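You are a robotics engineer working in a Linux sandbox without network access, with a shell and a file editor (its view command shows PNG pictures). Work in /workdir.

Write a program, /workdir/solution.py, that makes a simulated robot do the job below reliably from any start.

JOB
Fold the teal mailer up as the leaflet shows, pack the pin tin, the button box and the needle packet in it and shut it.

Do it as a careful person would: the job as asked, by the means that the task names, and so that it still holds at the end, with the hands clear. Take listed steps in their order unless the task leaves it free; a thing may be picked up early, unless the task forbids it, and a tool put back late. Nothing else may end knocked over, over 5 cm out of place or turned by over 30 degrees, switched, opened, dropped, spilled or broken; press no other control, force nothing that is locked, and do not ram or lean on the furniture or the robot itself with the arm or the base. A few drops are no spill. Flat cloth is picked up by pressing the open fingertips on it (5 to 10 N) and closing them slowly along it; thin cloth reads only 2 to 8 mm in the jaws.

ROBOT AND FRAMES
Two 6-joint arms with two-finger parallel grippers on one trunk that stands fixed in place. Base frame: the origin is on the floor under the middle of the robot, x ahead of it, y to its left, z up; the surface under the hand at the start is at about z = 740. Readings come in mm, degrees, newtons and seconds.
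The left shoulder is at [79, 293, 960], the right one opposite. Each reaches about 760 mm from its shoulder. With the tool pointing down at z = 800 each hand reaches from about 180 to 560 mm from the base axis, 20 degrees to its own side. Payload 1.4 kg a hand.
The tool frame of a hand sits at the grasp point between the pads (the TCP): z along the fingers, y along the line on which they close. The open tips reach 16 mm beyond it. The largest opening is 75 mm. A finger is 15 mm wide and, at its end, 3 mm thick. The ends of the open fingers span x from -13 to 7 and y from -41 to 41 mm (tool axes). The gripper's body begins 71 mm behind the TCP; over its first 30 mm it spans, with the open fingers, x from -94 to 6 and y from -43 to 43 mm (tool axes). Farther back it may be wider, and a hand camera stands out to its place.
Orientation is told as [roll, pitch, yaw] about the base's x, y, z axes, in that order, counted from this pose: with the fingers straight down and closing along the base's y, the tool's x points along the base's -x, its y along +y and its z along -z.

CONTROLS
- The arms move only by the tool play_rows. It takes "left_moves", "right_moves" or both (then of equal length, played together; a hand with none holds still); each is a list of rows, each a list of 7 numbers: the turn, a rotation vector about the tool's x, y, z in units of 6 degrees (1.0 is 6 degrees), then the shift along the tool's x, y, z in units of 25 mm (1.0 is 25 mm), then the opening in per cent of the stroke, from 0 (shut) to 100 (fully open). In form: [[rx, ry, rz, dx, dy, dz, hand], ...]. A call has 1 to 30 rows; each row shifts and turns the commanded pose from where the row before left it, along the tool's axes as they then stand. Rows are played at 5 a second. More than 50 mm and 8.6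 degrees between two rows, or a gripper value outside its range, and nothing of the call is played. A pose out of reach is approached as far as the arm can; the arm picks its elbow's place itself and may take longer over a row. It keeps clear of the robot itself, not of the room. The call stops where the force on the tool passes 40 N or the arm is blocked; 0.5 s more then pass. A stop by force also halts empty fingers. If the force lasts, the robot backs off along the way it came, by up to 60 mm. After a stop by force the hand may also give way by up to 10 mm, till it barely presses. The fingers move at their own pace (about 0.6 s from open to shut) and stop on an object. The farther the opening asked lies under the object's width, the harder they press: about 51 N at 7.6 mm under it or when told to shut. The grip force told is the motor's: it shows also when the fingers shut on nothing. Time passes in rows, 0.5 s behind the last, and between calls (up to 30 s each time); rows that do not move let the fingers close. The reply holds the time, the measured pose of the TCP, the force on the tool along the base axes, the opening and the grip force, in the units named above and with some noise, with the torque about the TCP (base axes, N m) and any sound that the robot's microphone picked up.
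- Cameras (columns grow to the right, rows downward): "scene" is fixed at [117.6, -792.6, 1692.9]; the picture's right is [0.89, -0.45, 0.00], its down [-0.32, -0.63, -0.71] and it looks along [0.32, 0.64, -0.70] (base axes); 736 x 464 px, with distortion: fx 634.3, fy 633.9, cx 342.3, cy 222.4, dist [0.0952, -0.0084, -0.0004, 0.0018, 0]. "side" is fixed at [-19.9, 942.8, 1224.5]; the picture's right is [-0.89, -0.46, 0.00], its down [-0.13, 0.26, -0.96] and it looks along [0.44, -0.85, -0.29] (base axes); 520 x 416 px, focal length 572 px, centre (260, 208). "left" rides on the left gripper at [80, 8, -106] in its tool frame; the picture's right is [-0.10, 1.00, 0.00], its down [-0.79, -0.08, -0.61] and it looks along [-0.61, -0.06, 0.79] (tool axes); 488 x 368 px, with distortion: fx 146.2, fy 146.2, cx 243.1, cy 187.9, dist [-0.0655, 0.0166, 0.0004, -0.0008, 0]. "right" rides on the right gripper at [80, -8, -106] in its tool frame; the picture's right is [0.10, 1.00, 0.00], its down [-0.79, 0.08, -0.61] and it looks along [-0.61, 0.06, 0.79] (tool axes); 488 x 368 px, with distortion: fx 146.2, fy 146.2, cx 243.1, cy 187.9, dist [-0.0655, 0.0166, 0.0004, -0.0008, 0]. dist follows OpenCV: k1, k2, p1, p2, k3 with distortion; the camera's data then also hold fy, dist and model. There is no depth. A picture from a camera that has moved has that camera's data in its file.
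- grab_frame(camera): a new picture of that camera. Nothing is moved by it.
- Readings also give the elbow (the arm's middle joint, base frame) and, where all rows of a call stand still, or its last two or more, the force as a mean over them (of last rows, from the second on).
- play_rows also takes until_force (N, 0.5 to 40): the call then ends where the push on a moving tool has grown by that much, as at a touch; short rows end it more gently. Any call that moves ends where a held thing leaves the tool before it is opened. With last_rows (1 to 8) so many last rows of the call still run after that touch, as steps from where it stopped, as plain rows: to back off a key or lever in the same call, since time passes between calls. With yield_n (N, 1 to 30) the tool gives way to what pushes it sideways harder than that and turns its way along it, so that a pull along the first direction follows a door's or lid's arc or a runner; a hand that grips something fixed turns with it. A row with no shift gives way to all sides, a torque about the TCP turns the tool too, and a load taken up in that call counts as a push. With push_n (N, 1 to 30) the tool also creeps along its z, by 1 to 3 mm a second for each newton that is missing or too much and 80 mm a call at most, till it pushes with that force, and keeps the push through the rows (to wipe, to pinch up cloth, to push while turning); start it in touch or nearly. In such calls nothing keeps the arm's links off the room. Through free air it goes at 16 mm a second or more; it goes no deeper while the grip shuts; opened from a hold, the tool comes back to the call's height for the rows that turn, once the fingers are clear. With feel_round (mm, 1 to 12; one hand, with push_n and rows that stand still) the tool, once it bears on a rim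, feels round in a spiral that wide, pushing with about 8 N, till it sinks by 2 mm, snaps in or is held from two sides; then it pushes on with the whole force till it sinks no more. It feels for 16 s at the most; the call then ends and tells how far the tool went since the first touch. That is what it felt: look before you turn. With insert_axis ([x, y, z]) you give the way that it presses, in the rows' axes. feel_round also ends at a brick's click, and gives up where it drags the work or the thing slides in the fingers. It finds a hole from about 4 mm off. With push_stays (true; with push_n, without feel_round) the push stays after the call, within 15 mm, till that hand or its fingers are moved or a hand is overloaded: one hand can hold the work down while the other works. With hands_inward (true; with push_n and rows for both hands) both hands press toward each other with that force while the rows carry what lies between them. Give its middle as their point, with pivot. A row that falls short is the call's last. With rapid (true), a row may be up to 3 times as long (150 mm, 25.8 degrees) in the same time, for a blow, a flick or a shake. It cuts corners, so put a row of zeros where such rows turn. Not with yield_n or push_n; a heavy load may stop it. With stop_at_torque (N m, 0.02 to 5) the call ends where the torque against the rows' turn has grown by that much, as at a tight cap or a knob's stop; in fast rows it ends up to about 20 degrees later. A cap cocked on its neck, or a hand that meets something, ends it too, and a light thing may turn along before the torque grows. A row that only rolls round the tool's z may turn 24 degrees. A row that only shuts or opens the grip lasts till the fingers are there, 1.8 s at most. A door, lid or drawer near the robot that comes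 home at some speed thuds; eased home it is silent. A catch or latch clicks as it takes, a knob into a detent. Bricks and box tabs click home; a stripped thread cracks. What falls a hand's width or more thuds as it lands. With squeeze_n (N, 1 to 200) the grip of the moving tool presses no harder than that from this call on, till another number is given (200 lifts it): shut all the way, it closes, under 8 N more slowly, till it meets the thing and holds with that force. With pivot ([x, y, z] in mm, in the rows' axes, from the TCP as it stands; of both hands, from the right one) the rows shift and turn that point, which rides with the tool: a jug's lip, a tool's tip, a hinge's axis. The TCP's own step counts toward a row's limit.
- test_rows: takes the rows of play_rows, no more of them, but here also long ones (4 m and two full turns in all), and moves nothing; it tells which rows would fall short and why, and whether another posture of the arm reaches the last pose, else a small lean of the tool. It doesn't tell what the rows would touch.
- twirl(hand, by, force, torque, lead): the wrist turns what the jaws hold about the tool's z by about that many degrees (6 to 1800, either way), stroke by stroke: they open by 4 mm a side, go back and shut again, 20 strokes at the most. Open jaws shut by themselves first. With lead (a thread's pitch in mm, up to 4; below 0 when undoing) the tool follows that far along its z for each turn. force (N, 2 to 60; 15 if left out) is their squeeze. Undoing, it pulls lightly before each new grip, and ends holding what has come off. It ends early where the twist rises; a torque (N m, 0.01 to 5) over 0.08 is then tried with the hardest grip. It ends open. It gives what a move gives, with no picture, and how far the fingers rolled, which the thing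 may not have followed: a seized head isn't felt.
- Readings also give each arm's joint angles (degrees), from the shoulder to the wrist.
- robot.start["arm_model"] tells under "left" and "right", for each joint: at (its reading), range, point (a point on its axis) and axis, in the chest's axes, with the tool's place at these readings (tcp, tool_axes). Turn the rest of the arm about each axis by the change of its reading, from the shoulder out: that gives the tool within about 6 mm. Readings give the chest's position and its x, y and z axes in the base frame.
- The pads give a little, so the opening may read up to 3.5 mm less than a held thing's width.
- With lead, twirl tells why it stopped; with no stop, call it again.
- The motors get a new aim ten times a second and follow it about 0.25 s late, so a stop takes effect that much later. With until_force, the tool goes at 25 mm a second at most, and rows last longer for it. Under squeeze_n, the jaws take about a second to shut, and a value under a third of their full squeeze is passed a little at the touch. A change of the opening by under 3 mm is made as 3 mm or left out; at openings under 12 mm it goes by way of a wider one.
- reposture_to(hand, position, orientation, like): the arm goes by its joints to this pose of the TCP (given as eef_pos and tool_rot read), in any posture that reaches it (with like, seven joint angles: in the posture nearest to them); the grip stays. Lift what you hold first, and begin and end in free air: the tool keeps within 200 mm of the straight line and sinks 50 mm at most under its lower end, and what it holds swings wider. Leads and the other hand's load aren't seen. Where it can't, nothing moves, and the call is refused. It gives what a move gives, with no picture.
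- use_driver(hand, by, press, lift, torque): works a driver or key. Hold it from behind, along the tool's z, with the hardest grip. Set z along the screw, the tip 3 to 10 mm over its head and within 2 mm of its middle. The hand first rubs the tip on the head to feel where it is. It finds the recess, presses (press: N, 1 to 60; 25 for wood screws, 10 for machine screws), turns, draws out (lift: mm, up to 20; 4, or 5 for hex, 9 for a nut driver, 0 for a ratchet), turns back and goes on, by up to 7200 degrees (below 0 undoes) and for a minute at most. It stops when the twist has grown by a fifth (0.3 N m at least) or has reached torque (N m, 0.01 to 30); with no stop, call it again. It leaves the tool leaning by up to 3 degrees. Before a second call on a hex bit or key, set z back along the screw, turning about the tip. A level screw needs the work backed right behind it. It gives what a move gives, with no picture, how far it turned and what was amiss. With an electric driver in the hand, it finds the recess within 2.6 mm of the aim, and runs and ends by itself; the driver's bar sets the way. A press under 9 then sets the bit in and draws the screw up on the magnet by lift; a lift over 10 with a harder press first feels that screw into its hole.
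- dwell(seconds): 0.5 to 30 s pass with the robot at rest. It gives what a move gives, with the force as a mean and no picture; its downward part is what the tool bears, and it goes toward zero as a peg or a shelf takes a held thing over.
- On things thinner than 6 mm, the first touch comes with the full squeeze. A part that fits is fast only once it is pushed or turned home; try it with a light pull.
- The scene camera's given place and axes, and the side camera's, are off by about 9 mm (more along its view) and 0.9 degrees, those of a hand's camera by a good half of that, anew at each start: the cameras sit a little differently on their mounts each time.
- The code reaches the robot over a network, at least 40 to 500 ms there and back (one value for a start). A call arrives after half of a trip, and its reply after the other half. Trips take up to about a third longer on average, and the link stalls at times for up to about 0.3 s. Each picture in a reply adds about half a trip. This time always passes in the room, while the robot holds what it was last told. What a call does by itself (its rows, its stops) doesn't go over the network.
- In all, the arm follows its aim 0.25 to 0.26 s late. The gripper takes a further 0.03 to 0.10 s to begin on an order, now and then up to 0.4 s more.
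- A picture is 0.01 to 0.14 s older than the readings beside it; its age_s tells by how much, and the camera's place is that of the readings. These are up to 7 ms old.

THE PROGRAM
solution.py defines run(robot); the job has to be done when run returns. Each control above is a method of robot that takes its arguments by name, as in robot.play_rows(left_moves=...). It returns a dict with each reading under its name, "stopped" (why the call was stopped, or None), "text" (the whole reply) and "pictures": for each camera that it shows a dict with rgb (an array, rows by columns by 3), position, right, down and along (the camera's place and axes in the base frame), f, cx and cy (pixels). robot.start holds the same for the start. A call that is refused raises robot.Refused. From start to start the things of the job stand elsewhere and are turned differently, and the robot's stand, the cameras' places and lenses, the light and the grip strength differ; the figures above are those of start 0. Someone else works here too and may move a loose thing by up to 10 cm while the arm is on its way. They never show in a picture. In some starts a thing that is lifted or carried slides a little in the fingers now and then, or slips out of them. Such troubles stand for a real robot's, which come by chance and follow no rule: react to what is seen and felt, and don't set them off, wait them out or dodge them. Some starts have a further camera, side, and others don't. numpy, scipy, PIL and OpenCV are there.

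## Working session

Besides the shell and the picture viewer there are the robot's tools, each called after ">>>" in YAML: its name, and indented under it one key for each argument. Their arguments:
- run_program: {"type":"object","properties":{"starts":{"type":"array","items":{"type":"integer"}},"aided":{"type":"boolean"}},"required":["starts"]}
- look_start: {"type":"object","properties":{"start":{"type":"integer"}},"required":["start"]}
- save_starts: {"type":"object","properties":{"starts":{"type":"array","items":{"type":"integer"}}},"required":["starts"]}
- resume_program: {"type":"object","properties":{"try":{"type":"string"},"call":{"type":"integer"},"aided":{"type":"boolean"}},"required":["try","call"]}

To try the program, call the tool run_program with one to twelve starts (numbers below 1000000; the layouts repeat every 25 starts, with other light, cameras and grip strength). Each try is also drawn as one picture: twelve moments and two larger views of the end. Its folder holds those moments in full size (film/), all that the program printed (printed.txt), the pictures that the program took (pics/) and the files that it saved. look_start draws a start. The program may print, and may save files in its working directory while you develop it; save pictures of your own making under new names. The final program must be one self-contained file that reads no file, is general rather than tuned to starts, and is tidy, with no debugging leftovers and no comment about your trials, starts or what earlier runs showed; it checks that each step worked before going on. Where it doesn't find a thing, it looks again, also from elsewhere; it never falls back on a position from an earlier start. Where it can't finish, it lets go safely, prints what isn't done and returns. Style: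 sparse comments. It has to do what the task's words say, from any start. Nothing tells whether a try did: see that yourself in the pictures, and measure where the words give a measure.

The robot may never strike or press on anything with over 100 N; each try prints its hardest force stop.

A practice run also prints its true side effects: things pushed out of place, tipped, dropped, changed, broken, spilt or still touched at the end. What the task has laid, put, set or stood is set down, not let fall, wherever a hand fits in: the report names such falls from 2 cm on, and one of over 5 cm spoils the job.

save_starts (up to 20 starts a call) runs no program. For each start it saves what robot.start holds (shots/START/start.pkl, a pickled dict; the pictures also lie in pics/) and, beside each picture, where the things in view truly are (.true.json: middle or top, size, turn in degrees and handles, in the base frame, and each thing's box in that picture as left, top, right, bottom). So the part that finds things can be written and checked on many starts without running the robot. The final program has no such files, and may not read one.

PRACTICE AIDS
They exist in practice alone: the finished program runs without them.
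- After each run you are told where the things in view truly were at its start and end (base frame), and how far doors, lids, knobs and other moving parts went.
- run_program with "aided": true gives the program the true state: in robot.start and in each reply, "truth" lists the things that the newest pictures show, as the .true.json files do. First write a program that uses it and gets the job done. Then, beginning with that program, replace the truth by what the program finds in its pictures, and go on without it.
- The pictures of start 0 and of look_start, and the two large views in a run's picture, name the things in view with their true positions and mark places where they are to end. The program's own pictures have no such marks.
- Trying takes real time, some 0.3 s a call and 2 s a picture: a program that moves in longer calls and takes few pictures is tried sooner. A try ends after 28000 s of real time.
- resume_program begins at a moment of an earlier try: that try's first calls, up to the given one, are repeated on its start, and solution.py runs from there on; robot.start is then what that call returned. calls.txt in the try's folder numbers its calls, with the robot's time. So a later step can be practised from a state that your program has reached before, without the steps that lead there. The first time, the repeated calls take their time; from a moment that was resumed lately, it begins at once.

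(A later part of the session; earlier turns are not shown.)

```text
truly, parts that move: teal mailer front wall turns from 90 (shut) to 0 (open) degrees: 0 at the start, 0 to 0 on the way, 0 at the end; teal mailer right front ear turns from 90 (shut) to 0 (open) degrees: -0 at the start, -0 to -0 on the way, -0 at the end; teal mailer left front ear turns from 90 (shut) to 0 (open) degrees: -0 at the start, -0 to -0 on the way, -0 at the end; teal mailer right outer wall turns from 90 (shut) to 0 (open) degrees: -0 at the start, -0 to -0 on the way, -0 at the end; teal mailer right wall top turns from 90 (shut) to 0 (open) degrees: -0 at the start, -0 to -0 on the way, -0 at the end; teal mailer left outer wall turns from 90 (shut) to 0 (open) degrees: -0 at the start, -0 to -0 on the way, -0 at the end; teal mailer right inner wall turns from 90 (shut) to 0 (open) degrees: -0 at the start, -0 to -0 on the way, -0 at the end; teal mailer back wall turns from 90 (shut) to 0 (open) degrees: -0 at the start, -0 to -0 on the way, -0 at the end

start 5: the program ran to its end; ended at 5 s after 3 calls; force stops 0; side effects: none; picture: runs/054_start5/film.png
truly, at the start (base frame, mm): teal mailer middle [399.0, -184.0, 741.0], turned -25.0 degrees; pin tin middle [296.0, 61.0, 748.0], turned -51.0 degrees; teal mailer inside top [400.0, -180.0, 743.0], turned -25.0 degrees; button box middle [286.0, -37.0, 748.0], turned -134.0 degrees; needle packet middle [382.0, 109.0, 748.0], turned 174.0 degrees; teal mailer left front ear middle [282.0, -208.0, 741.0], turned to -0.0 degrees (shut 90.0, open 0.0); teal mailer left outer wall middle [303.0, -138.0, 741.0], turned to -0.0 degrees (shut 90.0, open 0.0); teal mailer front wall middle [367.0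, -250.0, 741.0], turned to 0.0 degrees (shut 90.0, open 0.0); teal mailer left wall top middle [275.0, -125.0, 741.0], turned to -0.0 degrees (shut 90.0, open 0.0); teal mailer left back ear middle [344.0, -77.0, 741.0], turned to 0.0 degrees (shut 90.0, open 0.0); teal mailer back wall middle [430.0, -117.0, 741.0], turned to -0.0 degrees (shut 90.0, open 0.0); teal mailer left inner wall middle [248.0, -112.0, 741.0], turned to -0.0 degrees (shut 90.0, open 0.0); teal mailer right front ear middle [453.0, -290.0, 741.0], turned to -0.0 degrees (shut 90.0, open 0.0); teal mailer right outer wall middle [494.0, -229.0, 741.0], turned to -0.0 degrees (shut 90.0, open 0.0); teal mailer right back ear middle [515.0, -159.0, 741.0], turned to 0.0 degrees (shut 90.0, open 0.0); teal mailer left lid wing middle [383.0, -14.0, 741.0], turned to 0.0 degrees (shut 90.0, open 0.0)
truly, at the end (base frame, mm): teal mailer middle [399.0, -184.0, 741.0], turned -25.0 degrees; pin tin middle [296.0, 61.0, 748.0], turned -51.0 degrees; teal mailer inside top [400.0, -180.0, 743.0], turned -25.0 degrees; button box middle [286.0, -37.0, 748.0], turned -134.0 degrees; needle packet middle [382.0, 109.0, 748.0], turned 174.0 degrees; teal mailer front wall middle [367.0, -250.0, 741.0], turned to 0.0 degrees (shut 90.0, open 0.0); teal mailer left front ear middle [282.0, -208.0, 741.0], turned to -0.0 degrees (shut 90.0, open 0.0); teal mailer right front ear middle [453.0, -290.0, 741.0], turned to -0.0 degrees (shut 90.0, open 0.0); teal mailer left outer wall middle [303.0, -138.0, 741.0], turned to -0.0 degrees (shut 90.0, open 0.0); teal mailer right outer wall middle [494.0, -229.0, 741.0], turned to -0.0 degrees (shut 90.0, open 0.0); teal mailer left wall top middle [275.0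, -125.0, 741.0], turned to -0.0 degrees (shut 90.0, open 0.0); teal mailer right wall top middle [522.0, -242.0, 741.0], turned to -0.0 degrees (shut 90.0, open 0.0); teal mailer left inner wall middle [248.0, -112.0, 741.0], turned to -0.0 degrees (shut 90.0, open 0.0); teal mailer back wall middle [430.0, -117.0, 741.0], turned to -0.0 degrees (shut 90.0, open 0.0); ribbon reel middle [358.0, -545.0, 778.0], turned 0.0 degrees; ribbon reel middle [304.0, -545.0, 778.0], turned 0.0 degrees
truly, parts that move: teal mailer left front ear turns from 90 (shut) to 0 (open) degrees: -0 at the start, -0 to -0 on the way, -0 at the end; teal mailer left outer wall turns from 90 (shut) to 0 (open) degrees: -0 at the start, -0 to -0 on the way, -0 at the end; teal mailer front wall turns from 90 (shut) to 0 (open) degrees: 0 at the start, 0 to 0 on the way, 0 at the end; teal mailer left wall top turns from 90 (shut) to 0 (open) degrees: -0 at the start, -0 to -0 on the way, -0 at the end; teal mailer left back ear turns from 90 (shut) to 0 (open) degrees: 0 at the start, 0 to 0 on the way, 0 at the end; teal mailer back wall turns from 90 (shut) to 0 (open) degrees: -0 at the start, -0 to -0 on the way, -0 at the end; teal mailer left inner wall turns from 90 (shut) to 0 (open) degrees: -0 at the start, -0 to -0 on the way, -0 at the end; teal mailer right front ear turns from 90 (shut) to 0 (open) degrees: -0 at the start, -0 to -0 on the way, -0 at the end

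start 6: the program ran to its end; ended at 5 s after 3 calls; force stops 0; side effects: none; picture: runs/054_start6/film.png
truly, at the start (base frame, mm): teal mailer middle [311.0, -57.0, 741.0], turned -109.0 degrees; pin tin middle [265.0, 148.0, 748.0], turned -134.0 degrees; teal mailer inside top [315.0, -59.0, 743.0], turned -109.0 degrees; button box middle [556.0, 130.0, 748.0], turned 106.0 degrees; needle packet middle [479.0, 113.0, 748.0], turned -138.0 degrees; teal mailer back wall middle [381.0, -82.0, 741.0], turned to -0.0 degrees (shut 90.0, open 0.0); teal mailer front wall middle [241.0, -33.0, 741.0], turned to 0.0 degrees (shut 90.0, open 0.0); teal mailer right outer wall middle [276.0, -157.0, 741.0], turned to -0.0 degrees (shut 90.0, open 0.0); teal mailer right back ear middle [348.0, -171.0, 741.0], turned to 0.0 degrees (shut 90.0, open 0.0); teal mailer left outer wall middle [346.0, 43.0, 741.0], turned to -0.0 degrees (shut 90.0, open 0.0); teal mailer left back ear middle [411.0, 8.0, 741.0], turned to 0.0 degrees (shut 90.0, open 0.0); teal mailer right front ear middle [211.0, -123.0, 741.0], turned to -0.0 degrees (shut 90.0, open 0.0); teal mailer lid middle [449.0, -106.0, 741.0], turned to -0.0 degrees (shut 90.0, open 0.0); teal mailer right wall top middle [266.0, -187.0, 741.0], turned to -0.0 degrees (shut 90.0, open 0.0); teal mailer left front ear middle [274.0, 56.0, 741.0], turned to -0.0 degrees (shut 90.0, open 0.0); teal mailer left wall top middle [356.0, 72.0, 741.0], turned to -0.0 degrees (shut 90.0, open 0.0)
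truly, at the end (base frame, mm): teal mailer middle [311.0, -57.0, 741.0], turned -109.0 degrees; pin tin middle [265.0, 148.0, 748.0], turned -134.0 degrees; teal mailer inside top [315.0, -59.0, 743.0], turned -109.0 degrees; button box middle [556.0, 130.0, 748.0], turned 106.0 degrees; needle packet middle [479.0, 113.0, 748.0], turned -138.0 degrees; teal mailer right inner wall middle [256.0, -215.0, 741.0], turned to -0.0 degrees (shut 90.0, open 0.0); teal mailer right back ear middle [348.0, -171.0, 741.0], turned to 0.0 degrees (shut 90.0, open 0.0); teal mailer right wall top middle [266.0, -187.0, 741.0], turned to -0.0 degrees (shut 90.0, open 0.0); teal mailer right lid wing middle [420.0, -188.0, 741.0], turned to 0.0 degrees (shut 90.0, open 0.0); teal mailer right outer wall middle [276.0, -157.0, 741.0], turned to -0.0 degrees (shut 90.0, open 0.0); ribbon reel middle [308.0, -495.0, 778.0], turned 0.0 degrees; ribbon reel middle [362.0, -495.0, 778.0], turned 0.0 degrees; ribbon reel middle [254.0, -495.0, 778.0], turned 0.0 degrees; ribbon reel middle [416.0, -495.0, 778.0], turned 0.0 degrees; reel holder middle [362.0, -495.0, 747.0], turned 0.0 degrees; ribbon reel middle [470.0, -495.0, 778.0], turned 0.0 degrees
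truly, parts that move: teal mailer back wall turns from 90 (shut) to 0 (open) degrees: -0 at the start, -0 to -0 on the way, -0 at the end; teal mailer front wall turns from 90 (shut) to 0 (open) degrees: 0 at the start, 0 to 0 on the way, 0 at the end; teal mailer right outer wall turns from 90 (shut) to 0 (open) degrees: -0 at the start, -0 to -0 on the way, -0 at the end; teal mailer right back ear turns from 90 (shut) to 0 (open) degrees: 0 at the start, 0 to 0 on the way, 0 at the end; teal mailer left outer wall turns from 90 (shut) to 0 (open) degrees: -0 at the start, -0 to -0 on the way, -0 at the end; teal mailer left back ear turns from 90 (shut) to 0 (open) degrees: 0 at the start, 0 to 0 on the way, 0 at the end; teal mailer right front ear turns from 90 (shut) to 0 (open) degrees: -0 at the start, -0 to -0 on the way, -0 at the end; teal mailer lid turns from 90 (shut) to 0 (open) degrees: -0 at the start, -0 to -0 on the way, -0 at the end

start 8: the program ran to its end; ended at 6 s after 3 calls; force stops 0; side effects: none; picture: runs/054_start8/film.png
truly, at the start (base frame, mm): teal mailer middle [470.0, -118.0, 741.0], turned 152.0 degrees; pin tin middle [471.0, 161.0, 748.0], turned 65.0 degrees; teal mailer inside top [468.0, -121.0, 743.0], turned 152.0 degrees; button box middle [434.0, 274.0, 748.0], turned -117.0 degrees; needle packet middle [710.0, 260.0, 748.0], turned 23.0 degrees; teal mailer right back ear middle [352.0, -137.0, 741.0], turned to 0.0 degrees (shut 90.0, open 0.0); teal mailer right wall top middle [349.0, -53.0, 741.0], turned to -0.0 degrees (shut 90.0, open 0.0); teal mailer right inner wall middle [323.0, -39.0, 741.0], turned to -0.0 degrees (shut 90.0, open 0.0); teal mailer right outer wall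 middle [376.0, -68.0, 741.0], turned to -0.0 degrees (shut 90.0, open 0.0); teal mailer right lid wing middle [324.0, -206.0, 741.0], turned to 0.0 degrees (shut 90.0, open 0.0); teal mailer right front ear middle [420.0, -9.0, 741.0], turned to -0.0 degrees (shut 90.0, open 0.0); teal mailer back wall middle [435.0, -183.0, 741.0], turned to -0.0 degrees (shut 90.0, open 0.0); teal mailer lid middle [401.0, -247.0, 741.0], turned to -0.0 degrees (shut 90.0, open 0.0); teal mailer front wall middle [505.0, -53.0, 741.0], turned to 0.0 degrees (shut 90.0, open 0.0); teal mailer tuck flap middle [369.0, -307.0, 741.0], turned to -0.0 degrees (shut 90.0, open 0.0); teal mailer left back ear middle [519.0, -226.0, 741.0], turned to 0.0 degrees (shut 90.0, open 0.0)
truly, at the end (base frame, mm): teal mailer middle [470.0, -118.0, 741.0], turned 152.0 degrees; pin tin middle [471.0, 161.0, 748.0], turned 65.0 degrees; teal mailer inside top [468.0, -121.0, 743.0], turned 152.0 degrees; button box middle [434.0, 274.0, 748.0], turned -117.0 degrees; needle packet middle [710.0, 260.0, 748.0], turned 23.0 degrees; teal mailer tuck flap middle [369.0, -307.0, 741.0], turned to -0.0 degrees (shut 90.0, open 0.0); teal mailer lid middle [401.0, -247.0, 741.0], turned to -0.0 degrees (shut 90.0, open 0.0); teal mailer right lid wing middle [324.0, -206.0, 741.0], turned to 0.0 degrees (shut 90.0, open 0.0); ribbon reel middle [454.0, -395.0, 778.0], turned 0.0 degrees; teal mailer left lid wing middle [477.0, -288.0, 741.0], turned to 0.0 degrees (shut 90.0, open 0.0); teal mailer back wall middle [435.0, -183.0, 741.0], turned to -0.0 degrees (shut 90.0, open 0.0); ribbon reel middle [508.0, -395.0, 778.0], turned 0.0 degrees; teal mailer right back ear middle [352.0, -137.0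, 741.0], turned to 0.0 degrees (shut 90.0, open 0.0); teal mailer left back ear middle [519.0, -226.0, 741.0], turned to 0.0 degrees (shut 90.0, open 0.0); ribbon reel middle [562.0, -395.0, 778.0], turned 0.0 degrees; teal mailer right outer wall middle [376.0, -68.0, 741.0], turned to -0.0 degrees (shut 90.0, open 0.0)
truly, parts that move: teal mailer right back ear turns from 90 (shut) to 0 (open) degrees: 0 at the start, 0 to 0 on the way, 0 at the end; teal mailer right wall top turns from 90 (shut) to 0 (open) degrees: -0 at the start, -0 to -0 on the way, -0 at the end; teal mailer right inner wall turns from 90 (shut) to 0 (open) degrees: -0 at the start, -0 to -0 on the way, -0 at the end; teal mailer right outer wall turns from 90 (shut) to 0 (open) degrees: -0 at the start, -0 to -0 on the way, -0 at the end; teal mailer right lid wing turns from 90 (shut) to 0 (open) degrees: 0 at the start, 0 to 0 on the way, 0 at the end; teal mailer right front ear turns from 90 (shut) to 0 (open) degrees: -0 at the start, -0 to -0 on the way, -0 at the end; teal mailer back wall turns from 90 (shut) to 0 (open) degrees: -0 at the start, -0 to -0 on the way, -0 at the end; teal mailer lid turns from 90 (shut) to 0 (open) degrees: -0 at the start, -0 to -0 on the way, -0 at the end

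start 9: the program ran to its end; ended at 4 s after 3 calls; force stops 0; side effects: none; picture: runs/054_start9/film.png
truly, at the start (base frame, mm): teal mailer middle [365.0, -244.0, 741.0], turned 118.0 degrees; pin tin middle [501.0, 20.0, 748.0], turned -77.0 degrees; teal mailer inside top [361.0, -246.0, 743.0], turned 118.0 degrees; button box middle [406.0, -28.0, 748.0], turned 75.0 degrees; needle packet middle [312.0, 29.0, 748.0], turned 97.0 degrees; teal mailer back wall middle [299.0, -278.0, 741.0], turned to -0.0 degrees (shut 90.0, open 0.0); teal mailer lid middle [235.0, -312.0, 741.0], turned to -0.0 degrees (shut 90.0, open 0.0); teal mailer right back ear middle [257.0, -193.0, 741.0], turned to 0.0 degrees (shut 90.0, open 0.0); teal mailer right lid wing middle [195.0, -235.0, 741.0], turned to 0.0 degrees (shut 90.0, open 0.0); teal mailer left back ear middle [345.0, -361.0, 741.0], turned to 0.0 degrees (shut 90.0, open 0.0); teal mailer left lid wing middle [275.0, -388.0, 741.0], turned to 0.0 degrees (shut 90.0, open 0.0); teal mailer tuck flap middle [174.0, -344.0, 741.0], turned to -0.0 degrees (shut 90.0, open 0.0); teal mailer right outer wall middle [316.0, -150.0, 741.0], turned to -0.0 degrees (shut 90.0, open 0.0); teal mailer left outer wall middle [414.0, -338.0, 741.0], turned to -0.0 degrees (shut 90.0, open 0.0); teal mailer right wall top middle [301.0, -123.0, 741.0], turned to -0.0 degrees (shut 90.0, open 0.0); teal mailer front wall middle [430.0, -210.0, 741.0], turned to 0.0 degrees (shut 90.0, open 0.0)
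truly, at the end (base frame, mm): teal mailer middle [365.0, -244.0, 741.0], turned 118.0 degrees; pin tin middle [501.0, 20.0, 748.0], turned -77.0 degrees; teal mailer inside top [361.0, -246.0, 743.0], turned 118.0 degrees; button box middle [406.0, -28.0, 748.0], turned 75.0 degrees; needle packet middle [312.0, 29.0, 748.0], turned 97.0 degrees; teal mailer back wall middle [299.0, -278.0, 741.0], turned to -0.0 degrees (shut 90.0, open 0.0); teal mailer left back ear middle [345.0, -361.0, 741.0], turned to 0.0 degrees (shut 90.0, open 0.0); teal mailer left outer wall middle [414.0, -338.0, 741.0], turned to -0.0 degrees (shut 90.0, open 0.0); teal mailer lid middle [235.0, -312.0, 741.0], turned to -0.0 degrees (shut 90.0, open 0.0); teal mailer left lid wing middle [275.0, -388.0, 741.0], turned to 0.0 degrees (shut 90.0, open 0.0); teal mailer left wall top middle [428.0, -365.0, 741.0], turned to -0.0 degrees (shut 90.0, open 0.0); teal mailer right back ear middle [257.0, -193.0, 741.0], turned to 0.0 degrees (shut 90.0, open 0.0); teal mailer front wall middle [430.0, -210.0, 741.0], turned to 0.0 degrees (shut 90.0, open 0.0); teal mailer left front ear middle [473.0, -294.0, 741.0], turned to -0.0 degrees (shut 90.0, open 0.0); teal mailer left inner wall middle [442.0, -392.0, 741.0], turned to -0.0 degrees (shut 90.0, open 0.0); teal mailer right outer wall middle [316.0, -150.0, 741.0], turned to -0.0 degrees (shut 90.0, open 0.0)
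truly, parts that move: teal mailer back wall turns from 90 (shut) to 0 (open) degrees: -0 at the start, -0 to -0 on the way, -0 at the end; teal mailer lid turns from 90 (shut) to 0 (open) degrees: -0 at the start, -0 to -0 on the way, -0 at the end; teal mailer right back ear turns from 90 (shut) to 0 (open) degrees: 0 at the start, 0 to 0 on the way, 0 at the end; teal mailer right lid wing turns from 90 (shut) to 0 (open) degrees: 0 at the start, 0 to 0 on the way, 0 at the end; teal mailer left back ear turns from 90 (shut) to 0 (open) degrees: 0 at the start, 0 to 0 on the way, 0 at the end; teal mailer left lid wing turns from 90 (shut) to 0 (open) degrees: 0 at the start, 0 to 0 on the way, 0 at the end; teal mailer tuck flap turns from 90 (shut) to 0 (open) degrees: -0 at the start, -0 to -0 on the way, -0 at the end; teal mailer right outer wall turns from 90 (shut) to 0 (open) degrees: -0 at the start, -0 to -0 on the way, -0 at the end

start 10: the program ran to its end; ended at 6 s after 3 calls; force stops 0; side effects: none; picture: runs/054_start10/film.png
truly, at the start (base frame, mm): teal mailer middle [388.0, -100.0, 741.0], turned 113.0 degrees; pin tin middle [315.0, 134.0, 748.0], turned 119.0 degrees; teal mailer inside top [384.0, -101.0, 743.0], turned 113.0 degrees; button box middle [391.0, 140.0, 748.0], turned -92.0 degrees; needle packet middle [627.0, 169.0, 748.0], turned -75.0 degrees; teal mailer right back ear middle [285.0, -40.0, 741.0], turned to 0.0 degrees (shut 90.0, open 0.0); teal mailer right lid wing middle [220.0, -76.0, 741.0], turned to 0.0 degrees (shut 90.0, open 0.0); teal mailer right inner wall middle [324.0, 54.0, 741.0], turned to 0.0 degrees (shut 90.0, open 0.0); teal mailer back wall middle [319.0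, -128.0, 741.0], turned to -0.0 degrees (shut 90.0, open 0.0); teal mailer lid middle [253.0, -156.0, 741.0], turned to -0.0 degrees (shut 90.0, open 0.0); teal mailer right outer wall middle [347.0, -2.0, 741.0], turned to -0.0 degrees (shut 90.0, open 0.0); teal mailer right wall top middle [336.0, 27.0, 741.0], turned to -0.0 degrees (shut 90.0, open 0.0); teal mailer right front ear middle [419.0, 16.0, 741.0], turned to -0.0 degrees (shut 90.0, open 0.0); teal mailer tuck flap middle [189.0, -182.0, 741.0], turned to -0.0 degrees (shut 90.0, open 0.0); teal mailer left lid wing middle [286.0, -236.0, 741.0], turned to 0.0 degrees (shut 90.0, open 0.0); teal mailer left back ear middle [357.0, -215.0, 741.0], turned to 0.0 degrees (shut 90.0, open 0.0)
truly, at the end (base frame, mm): teal mailer middle [388.0, -100.0, 741.0], turned 113.0 degrees; pin tin middle [315.0, 134.0, 748.0], turned 119.0 degrees; teal mailer inside top [384.0, -101.0, 743.0], turned 113.0 degrees; button box middle [391.0, 140.0, 748.0], turned -92.0 degrees; needle packet middle [627.0, 169.0, 748.0], turned -75.0 degrees; teal mailer left lid wing middle [286.0, -236.0, 741.0], turned to 0.0 degrees (shut 90.0, open 0.0); teal mailer left back ear middle [357.0, -215.0, 741.0], turned to 0.0 degrees (shut 90.0, open 0.0); teal mailer left inner wall middle [452.0, -254.0, 741.0], turned to -0.0 degrees (shut 90.0, open 0.0); teal mailer left wall top middle [440.0, -226.0, 741.0], turned to -0.0 degrees (shut 90.0, open 0.0); teal mailer left outer wall middle [429.0, -198.0, 741.0], turned to -0.0 degrees (shut 90.0, open 0.0); ribbon reel middle [354.0, -495.0, 778.0], turned 0.0 degrees; teal mailer lid middle [253.0, -156.0, 741.0], turned to -0.0 degrees (shut 90.0, open 0.0); teal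 mailer back wall middle [319.0, -128.0, 741.0], turned to -0.0 degrees (shut 90.0, open 0.0); ribbon reel middle [408.0, -495.0, 778.0], turned 0.0 degrees; teal mailer tuck flap middle [189.0, -182.0, 741.0], turned to -0.0 degrees (shut 90.0, open 0.0); ribbon reel middle [462.0, -495.0, 778.0], turned 0.0 degrees
truly, parts that move: teal mailer right back ear turns from 90 (shut) to 0 (open) degrees: 0 at the start, 0 to 0 on the way, 0 at the end; teal mailer right lid wing turns from 90 (shut) to 0 (open) degrees: 0 at the start, 0 to 0 on the way, 0 at the end; teal mailer right inner wall turns from 90 (shut) to 0 (open) degrees: 0 at the start, 0 to 0 on the way, 0 at the end; teal mailer back wall turns from 90 (shut) to 0 (open) degrees: -0 at the start, -0 to -0 on the way, -0 at the end; teal mailer lid turns from 90 (shut) to 0 (open) degrees: -0 at the start, -0 to -0 on the way, -0 at the end; teal mailer right outer wall turns from 90 (shut) to 0 (open) degrees: -0 at the start, -0 to -0 on the way, -0 at the end; teal mailer right wall top turns from 90 (shut) to 0 (open) degrees: -0 at the start, -0 to -0 on the way, -0 at the end; teal mailer right front ear turns from 90 (shut) to 0 (open) degrees: -0 at the start, -0 to -0 on the way, -0 at the end

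start 14: the program ran to its end; ended at 5 s after 3 calls; force stops 0; side effects: none; picture: runs/054_start14/film.png
truly, at the start (base frame, mm): teal mailer middle [503.0, -92.0, 741.0], turned 42.0 degrees; pin tin middle [672.0, 245.0, 748.0], turned 175.0 degrees; teal mailer inside top [500.0, -89.0, 743.0], turned 42.0 degrees; button box middle [467.0, 155.0, 748.0], turned 175.0 degrees; needle packet middle [606.0, 157.0, 748.0], turned -99.0 degrees; teal mailer tuck flap middle [360.0, 68.0, 741.0], turned to -0.0 degrees (shut 90.0, open 0.0); teal mailer left lid wing middle [341.0, -41.0, 741.0], turned to 0.0 degrees (shut 90.0, open 0.0); teal mailer left back ear middle [384.0, -101.0, 741.0], turned to 0.0 degrees (shut 90.0, open 0.0); teal mailer right lid wing middle [470.0, 75.0, 741.0], turned to 0.0 degrees (shut 90.0, open 0.0); teal mailer lid middle [405.0, 17.0, 741.0], turned to -0.0 degrees (shut 90.0, open 0.0); teal mailer left inner wall middle [378.0, -203.0, 741.0], turned to -0.0 degrees (shut 90.0, open 0.0); teal mailer left wall top middle [401.0, -183.0, 741.0], turned to -0.0 degrees (shut 90.0, open 0.0); teal mailer left outer wall middle [424.0, -163.0, 741.0], turned to -0.0 degrees (shut 90.0, open 0.0); teal mailer back wall middle [453.0, -37.0, 741.0], turned to -0.0 degrees (shut 90.0, open 0.0); teal mailer right back ear middle [525.0, 25.0, 741.0], turned to 0.0 degrees (shut 90.0, open 0.0); teal mailer left front ear middle [480.0, -210.0, 741.0], turned to -0.0 degrees (shut 90.0, open 0.0)
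truly, at the end (base frame, mm): teal mailer middle [503.0, -92.0, 741.0], turned 42.0 degrees; pin tin middle [672.0, 245.0, 748.0], turned 175.0 degrees; teal mailer inside top [500.0, -89.0, 743.0], turned 42.0 degrees; button box middle [467.0, 155.0, 748.0], turned 175.0 degrees; needle packet middle [606.0, 157.0, 748.0], turned -99.0 degrees; teal mailer left inner wall middle [378.0, -203.0, 741.0], turned to -0.0 degrees (shut 90.0, open 0.0); ribbon reel middle [404.0, -445.0, 778.0], turned 0.0 degrees; teal mailer left wall top middle [401.0, -183.0, 741.0], turned to -0.0 degrees (shut 90.0, open 0.0); ribbon reel middle [458.0, -445.0, 778.0], turned 0.0 degrees; teal mailer left outer wall middle [424.0, -163.0, 741.0], turned to -0.0 degrees (shut 90.0, open 0.0); teal mailer left front ear middle [480.0, -210.0, 741.0], turned to -0.0 degrees (shut 90.0, open 0.0); ribbon reel middle [512.0, -445.0, 778.0], turned 0.0 degrees; teal mailer left back ear middle [384.0, -101.0, 741.0], turned to 0.0 degrees (shut 90.0, open 0.0); reel holder middle [512.0, -445.0, 747.0], turned 0.0 degrees; teal mailer tuck flap middle [360.0, 68.0, 741.0], turned to -0.0 degrees (shut 90.0, open 0.0); ribbon reel middle [566.0, -445.0, 778.0], turned 0.0 degrees
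truly, parts that move: teal mailer tuck flap turns from 90 (shut) to 0 (open) degrees: -0 at the start, -0 to -0 on the way, -0 at the end; teal mailer left lid wing turns from 90 (shut) to 0 (open) degrees: 0 at the start, 0 to 0 on the way, 0 at the end; teal mailer left back ear turns from 90 (shut) to 0 (open) degrees: 0 at the start, 0 to 0 on the way, 0 at the end; teal mailer right lid wing turns from 90 (shut) to 0 (open) degrees: 0 at the start, 0 to 0 on the way, 0 at the end; teal mailer lid turns from 90 (shut) to 0 (open) degrees: -0 at the start, -0 to -0 on the way, -0 at the end; teal mailer left inner wall turns from 90 (shut) to 0 (open) degrees: -0 at the start, -0 to -0 on the way, -0 at the end; teal mailer left wall top turns from 90 (shut) to 0 (open) degrees: -0 at the start, -0 to -0 on the way, -0 at the end; teal mailer left outer wall turns from 90 (shut) to 0 (open) degrees: -0 at the start, -0 to -0 on the way, -0 at the end

start 19: the program ran to its end; ended at 4 s after 3 calls; force stops 0; side effects: none; picture: runs/054_start19/film.png
truly, at the start (base frame, mm): teal mailer middle [406.0, -288.0, 741.0], turned -95.0 degrees; pin tin middle [434.0, 97.0, 748.0], turned 75.0 degrees; teal mailer inside top [410.0, -289.0, 743.0], turned -95.0 degrees; button box middle [483.0, -28.0, 748.0], turned 54.0 degrees; needle packet middle [566.0, 94.0, 748.0], turned 17.0 degrees; teal mailer left front ear middle [341.0, -188.0, 741.0], turned to -0.0 degrees (shut 90.0, open 0.0); teal mailer front wall middle [333.0, -282.0, 741.0], turned to 0.0 degrees (shut 90.0, open 0.0); teal mailer left outer wall middle [414.0, -183.0, 741.0], turned to -0.0 degrees (shut 90.0, open 0.0); teal mailer left wall top middle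 [417.0, -152.0, 741.0], turned to -0.0 degrees (shut 90.0, open 0.0); teal mailer left inner wall middle [419.0, -122.0, 741.0], turned to -0.0 degrees (shut 90.0, open 0.0); teal mailer right front ear middle [326.0, -377.0, 741.0], turned to -0.0 degrees (shut 90.0, open 0.0); teal mailer left back ear middle [486.0, -199.0, 741.0], turned to 0.0 degrees (shut 90.0, open 0.0); teal mailer back wall middle [480.0, -294.0, 741.0], turned to -0.0 degrees (shut 90.0, open 0.0); teal mailer right outer wall middle [398.0, -394.0, 741.0], turned to -0.0 degrees (shut 90.0, open 0.0); teal mailer right wall top middle [395.0, -425.0, 741.0], turned to -0.0 degrees (shut 90.0, open 0.0); teal mailer right back ear middle [471.0, -389.0, 741.0], turned to 0.0 degrees (shut 90.0, open 0.0)
truly, at the end (base frame, mm): teal mailer middle [406.0, -288.0, 741.0], turned -95.0 degrees; pin tin middle [434.0, 97.0, 748.0], turned 75.0 degrees; teal mailer inside top [410.0, -289.0, 743.0], turned -95.0 degrees; button box middle [483.0, -28.0, 748.0], turned 54.0 degrees; needle packet middle [566.0, 94.0, 748.0], turned 17.0 degrees; teal mailer front wall middle [333.0, -282.0, 741.0], turned to 0.0 degrees (shut 90.0, open 0.0); teal mailer right front ear middle [326.0, -377.0, 741.0], turned to -0.0 degrees (shut 90.0, open 0.0); teal mailer right outer wall middle [398.0, -394.0, 741.0], turned to -0.0 degrees (shut 90.0, open 0.0); teal mailer left front ear middle [341.0, -188.0, 741.0], turned to -0.0 degrees (shut 90.0, open 0.0); teal mailer right wall top middle [395.0, -425.0, 741.0], turned to -0.0 degrees (shut 90.0, open 0.0); teal mailer left outer wall middle [414.0, -183.0, 741.0], turned to -0.0 degrees (shut 90.0, open 0.0); teal mailer back wall middle [480.0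, -294.0, 741.0], turned to -0.0 degrees (shut 90.0, open 0.0); teal mailer right back ear middle [471.0, -389.0, 741.0], turned to 0.0 degrees (shut 90.0, open 0.0); teal mailer right inner wall middle [393.0, -455.0, 741.0], turned to -0.0 degrees (shut 90.0, open 0.0); teal mailer left wall top middle [417.0, -152.0, 741.0], turned to -0.0 degrees (shut 90.0, open 0.0); teal mailer left back ear middle [486.0, -199.0, 741.0], turned to 0.0 degrees (shut 90.0, open 0.0)
truly, parts that move: teal mailer left front ear turns from 90 (shut) to 0 (open) degrees: -0 at the start, -0 to -0 on the way, -0 at the end; teal mailer front wall turns from 90 (shut) to 0 (open) degrees: 0 at the start, 0 to 0 on the way, 0 at the end; teal mailer left outer wall turns from 90 (shut) to 0 (open) degrees: -0 at the start, -0 to -0 on the way, -0 at the end; teal mailer left wall top turns from 90 (shut) to 0 (open) degrees: -0 at the start, -0 to -0 on the way, -0 at the end; teal mailer left inner wall turns from 90 (shut) to 0 (open) degrees: -0 at the start, -0 to -0 on the way, -0 at the end; teal mailer right front ear turns from 90 (shut) to 0 (open) degrees: -0 at the start, -0 to -0 on the way, -0 at the end; teal mailer left back ear turns from 90 (shut) to 0 (open) degrees: 0 at the start, 0 to 0 on the way, 0 at the end; teal mailer back wall turns from 90 (shut) to 0 (open) degrees: -0 at the start, -0 to -0 on the way, -0 at the end

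start 20: the program ran to its end; ended at 6 s after 3 calls; force stops 0; side effects: none; picture: runs/054_start20/film.png
truly, at the start (base frame, mm): teal mailer middle [470.0, -203.0, 741.0], turned -172.0 degrees; pin tin middle [488.0, 73.0, 748.0], turned -140.0 degrees; teal mailer inside top [470.0, -207.0, 743.0], turned -172.0 degrees; button box middle [402.0, -15.0, 748.0], turned 167.0 degrees; needle packet middle [607.0, -18.0, 748.0], turned 140.0 degrees; teal mailer right outer wall middle [365.0, -217.0, 741.0], turned to -0.0 degrees (shut 90.0, open 0.0); teal mailer right back ear middle [385.0, -288.0, 741.0], turned to 0.0 degrees (shut 90.0, open 0.0); teal mailer right wall top middle [334.0, -222.0, 741.0], turned to -0.0 degrees (shut 90.0, open 0.0); teal mailer right inner wall middle [304.0, -226.0, 741.0], turned to -0.0 degrees (shut 90.0, open 0.0); teal mailer right front ear middle [366.0, -144.0, 741.0], turned to -0.0 degrees (shut 90.0, open 0.0); teal mailer back wall middle [480.0, -277.0, 741.0], turned to -0.0 degrees (shut 90.0, open 0.0); teal mailer right lid wing middle [404.0, -360.0, 741.0], turned to 0.0 degrees (shut 90.0, open 0.0); teal mailer front wall middle [460.0, -130.0, 741.0], turned to 0.0 degrees (shut 90.0, open 0.0); teal mailer lid middle [489.0, -348.0, 741.0], turned to -0.0 degrees (shut 90.0, open 0.0); teal mailer left back ear middle [574.0, -262.0, 741.0], turned to 0.0 degrees (shut 90.0, open 0.0); teal mailer tuck flap middle [499.0, -416.0, 741.0], turned to -0.0 degrees (shut 90.0, open 0.0)
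truly, at the end (base frame, mm): teal mailer middle [470.0, -203.0, 741.0], turned -172.0 degrees; pin tin middle [488.0, 73.0, 748.0], turned -140.0 degrees; teal mailer inside top [470.0, -207.0, 743.0], turned -172.0 degrees; button box middle [402.0, -15.0, 748.0], turned 167.0 degrees; needle packet middle [607.0, -18.0, 748.0], turned 140.0 degrees; teal mailer right back ear middle [385.0, -288.0, 741.0], turned to 0.0 degrees (shut 90.0, open 0.0); teal mailer right wall top middle [334.0, -222.0, 741.0], turned to -0.0 degrees (shut 90.0, open 0.0); teal mailer right inner wall middle [304.0, -226.0, 741.0], turned to -0.0 degrees (shut 90.0, open 0.0); teal mailer right outer wall middle [365.0, -217.0, 741.0], turned to -0.0 degrees (shut 90.0, open 0.0); teal mailer right lid wing middle [404.0, -360.0, 741.0], turned to 0.0 degrees (shut 90.0, open 0.0); teal mailer back wall middle [480.0, -277.0, 741.0], turned to -0.0 degrees (shut 90.0, open 0.0); teal mailer right front ear middle [366.0, -144.0, 741.0], turned to -0.0 degrees (shut 90.0, open 0.0); teal mailer lid middle [489.0, -348.0, 741.0], turned to -0.0 degrees (shut 90.0, open 0.0); teal mailer tuck flap middle [499.0, -416.0, 741.0], turned to -0.0 degrees (shut 90.0, open 0.0); teal mailer front wall middle [460.0, -130.0, 741.0], turned to 0.0 degrees (shut 90.0, open 0.0); teal mailer left back ear middle [574.0, -262.0, 741.0], turned to 0.0 degrees (shut 90.0, open 0.0)
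truly, parts that move: teal mailer right outer wall turns from 90 (shut) to 0 (open) degrees: -0 at the start, -0 to -0 on the way, -0 at the end; teal mailer right back ear turns from 90 (shut) to 0 (open) degrees: 0 at the start, 0 to 0 on the way, 0 at the end; teal mailer right wall top turns from 90 (shut) to 0 (open) degrees: -0 at the start, -0 to -0 on the way, -0 at the end; teal mailer right inner wall turns from 90 (shut) to 0 (open) degrees: -0 at the start, -0 to -0 on the way, -0 at the end; teal mailer right front ear turns from 90 (shut) to 0 (open) degrees: -0 at the start, -0 to -0 on the way, -0 at the end; teal mailer back wall turns from 90 (shut) to 0 (open) degrees: -0 at the start, -0 to -0 on the way, -0 at the end; teal mailer right lid wing turns from 90 (shut) to 0 (open) degrees: 0 at the start, 0 to 0 on the way, 0 at the end; teal mailer front wall turns from 90 (shut) to 0 (open) degrees: 0 at the start, 0 to 0 on the way, 0 at the end

start 21: the program ran to its end; ended at 6 s after 3 calls; force stops 0; side effects: none; picture: runs/054_start21/film.png
truly, at the start (base frame, mm): teal mailer middle [273.0, -124.0, 741.0], turned -98.0 degrees; pin tin middle [339.0, 127.0, 748.0], turned 3.0 degrees; teal mailer inside top [277.0, -124.0, 743.0], turned -98.0 degrees; button box middle [434.0, 53.0, 748.0], turned -173.0 degrees; needle packet middle [441.0, 133.0, 748.0], turned -112.0 degrees; teal mailer back wall middle [347.0, -134.0, 741.0], turned to -0.0 degrees (shut 90.0, open 0.0); teal mailer left back ear middle [358.0, -40.0, 741.0], turned to 0.0 degrees (shut 90.0, open 0.0); teal mailer right back ear middle [331.0, -228.0, 741.0], turned to 0.0 degrees (shut 90.0, open 0.0); teal mailer front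 wall middle [200.0, -113.0, 741.0], turned to 0.0 degrees (shut 90.0, open 0.0); teal mailer left outer wall middle [288.0, -19.0, 741.0], turned to -0.0 degrees (shut 90.0, open 0.0); teal mailer right outer wall middle [258.0, -229.0, 741.0], turned to -0.0 degrees (shut 90.0, open 0.0); teal mailer lid middle [418.0, -145.0, 741.0], turned to -0.0 degrees (shut 90.0, open 0.0); teal mailer left wall top middle [293.0, 12.0, 741.0], turned to -0.0 degrees (shut 90.0, open 0.0); teal mailer left front ear middle [215.0, -19.0, 741.0], turned to -0.0 degrees (shut 90.0, open 0.0); teal mailer right wall top middle [254.0, -259.0, 741.0], turned to -0.0 degrees (shut 90.0, open 0.0); teal mailer right front ear middle [188.0, -207.0, 741.0], turned to -0.0 degrees (shut 90.0, open 0.0)
truly, at the end (base frame, mm): teal mailer middle [273.0, -124.0, 741.0], turned -98.0 degrees; pin tin middle [339.0, 127.0, 748.0], turned 3.0 degrees; teal mailer inside top [277.0, -124.0, 743.0], turned -98.0 degrees; button box middle [434.0, 53.0, 748.0], turned -173.0 degrees; needle packet middle [441.0, 133.0, 748.0], turned -112.0 degrees; teal mailer right back ear middle [331.0, -228.0, 741.0], turned to 0.0 degrees (shut 90.0, open 0.0); teal mailer right inner wall middle [249.0, -289.0, 741.0], turned to -0.0 degrees (shut 90.0, open 0.0); teal mailer right wall top middle [254.0, -259.0, 741.0], turned to -0.0 degrees (shut 90.0, open 0.0); teal mailer right lid wing middle [406.0, -230.0, 741.0], turned to 0.0 degrees (shut 90.0, open 0.0); teal mailer right outer wall middle [258.0, -229.0, 741.0], turned to -0.0 degrees (shut 90.0, open 0.0); ribbon reel middle [308.0, -495.0, 778.0], turned 0.0 degrees; ribbon reel middle [362.0, -495.0, 778.0], turned 0.0 degrees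; teal mailer back wall middle [347.0, -134.0, 741.0], turned to -0.0 degrees (shut 90.0, open 0.0); ribbon reel middle [254.0, -495.0, 778.0], turned 0.0 degrees; ribbon reel middle [416.0, -495.0, 778.0], turned 0.0 degrees; teal mailer right front ear middle [188.0, -207.0, 741.0], turned to -0.0 degrees (shut 90.0, open 0.0)
truly, parts that move: teal mailer back wall turns from 90 (shut) to 0 (open) degrees: -0 at the start, -0 to -0 on the way, -0 at the end; teal mailer left back ear turns from 90 (shut) to 0 (open) degrees: 0 at the start, 0 to 0 on the way, 0 at the end; teal mailer right back ear turns from 90 (shut) to 0 (open) degrees: 0 at the start, 0 to 0 on the way, 0 at the end; teal mailer front wall turns from 90 (shut) to 0 (open) degrees: 0 at the start, 0 to 0 on the way, 0 at the end; teal mailer left outer wall turns from 90 (shut) to 0 (open) degrees: -0 at the start, -0 to -0 on the way, -0 at the end; teal mailer right outer wall turns from 90 (shut) to 0 (open) degrees: -0 at the start, -0 to -0 on the way, -0 at the end; teal mailer lid turns from 90 (shut) to 0 (open) degrees: -0 at the start, -0 to -0 on the way, -0 at the end; teal mailer left wall top turns from 90 (shut) to 0 (open) degrees: -0 at the start, -0 to -0 on the way, -0 at the end
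```

```bash
cd /workdir && ls && cat runs/054_start0/log.txt | tail -30; cat solution.py; cat dev.py; cat build.sh; wc -l src/*
```

```text
__pycache__
build.sh
dev.py
dry.py
exp.py
fake.py
geo.py
kin.py
lg
log.txt
main.py
pics
runs
shots
solution.py
src
start0
steps.py
steps2.py
tmp
tools.py
vis.py
Traceback (most recent call last):
  File "solution.py", line 6, in run
    g.survey()
    ~~~~~~~~^^
  File "/workdir/main.py", line 723, in survey
    views.append(self.picture(arm))
                 ~~~~~~~~~~~~^^^^^
  File "/workdir/dev.py", line 24, in picture
    v=super().picture(arm); r={k:x for k,x in arm.reply.items() if k not in('truth','text','pictures')}
  File "/workdir/main.py", line 573, in picture
    return View(arm, self.note(self.robot.grab_frame(camera=arm.name))["pictures"][arm.name])
                     ~~~~~~~~~^^^^^^^^^^^^^^^^^^^^^^^^^^^^^^^^^^^^^^^^
  File "/workdir/dev.py", line 17, in note
    if t['name']=='teal mailer': s.truth[[0,1,3]]=*t['centre'][:2],t['yaw']; s.tilt=t['tilt']; s.age[0]=r['t']
                                                                                                        ~^^^^^
KeyError: 't'

import sys; sys.path.insert(0,'/workdir')
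from dev import *
def run(robot):
    g=Dev(robot)
    try:
        g.survey()
        for v,f,k in g.sightings: log(v.arm.name,k,f.state[:6],f.matched,round(f.quality,2))
        log(g.t,g.box[:4],g.truth[:4],len(g.pics))
        for a in g.arms: log(a.errors,a.tip_in_camera)
    except Exception: log(traceback.format_exc())
    g.dump()
import sys,pickle,time,copy,traceback; sys.path.insert(0,'/workdir')
import main
from main import *
np.set_printoptions(precision=1,suppress=True,linewidth=220)
LOG=open('log.txt','w')
def log(*a): print(*a,file=LOG,flush=True)
def f0(v): return ','.join(f'{x:.0f}' for x in v)
TNAME={'front wall':'front','back wall':'back','lid':'lid','tuck flap':'tuck'}
for n,s in(('left',-1),('right',1)):
    for a,b in(('front ear','front ear'),('back ear','back ear'),('outer wall','outer wall'),('wall top','wall top'),('inner wall','inner wall'),('lid wing','wing')): TNAME[f'{n} {a}']=(b,s)
def short(k): return k if isinstance(k,str) else k[0][0]+k[0].split()[-1][:3]+'LR'[k[1]>0]
class Dev(Job):
    def __init__(s,robot):
        s.truth=flat_state(0,0,0); s.titems={}; s.pics=[]; s.tilt=0; s.age=np.zeros(22); super().__init__(robot); s.note(robot.start)
    def note(s,r):
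        for t in r.get('truth',[]):
            if t['name']=='teal mailer': s.truth[[0,1,3]]=*t['centre'][:2],t['yaw']; s.tilt=t['tilt']; s.age[0]=r['t']
            elif t['name'][12:] in TNAME: k=SLOT[TNAME[t['name'][12:]]]; s.truth[k]=t['now']; s.age[k]=r['t']
            elif 'teal' not in t['name']: s.titems[t['name']]=(*t['centre'],t.get('yaw'),t.get('tilt'))
        return super().note(r)
    @property
    def t(s): return s.left.reply['t']
    def picture(s,arm):
        v=super().picture(arm); r={k:x for k,x in arm.reply.items() if k not in('truth','text','pictures')}
        s.pics.append(dict(h=arm.name,r=r,p=v.lens,errors=arm.errors.copy(),truth=s.truth.copy(),age=s.t-s.age,items=dict(s.titems),box=None if s.box is None else s.box.copy())); return v
    def dump(s):
        pickle.dump(dict(pics=s.pics,mount={a.name:a.mount for a in s.arms},errors={a.name:a.errors for a in s.arms}),open('pics.pkl','wb'))
#!/bin/bash
cat /workdir/src/[a-z]_*.py > /workdir/main.py
  105 src/a_geometry.py
  118 src/b_arm.py
  118 src/c_shapes.py
  202 src/d_vision.py
  143 src/e_rig.py
   51 src/f_job.py
  737 total
```

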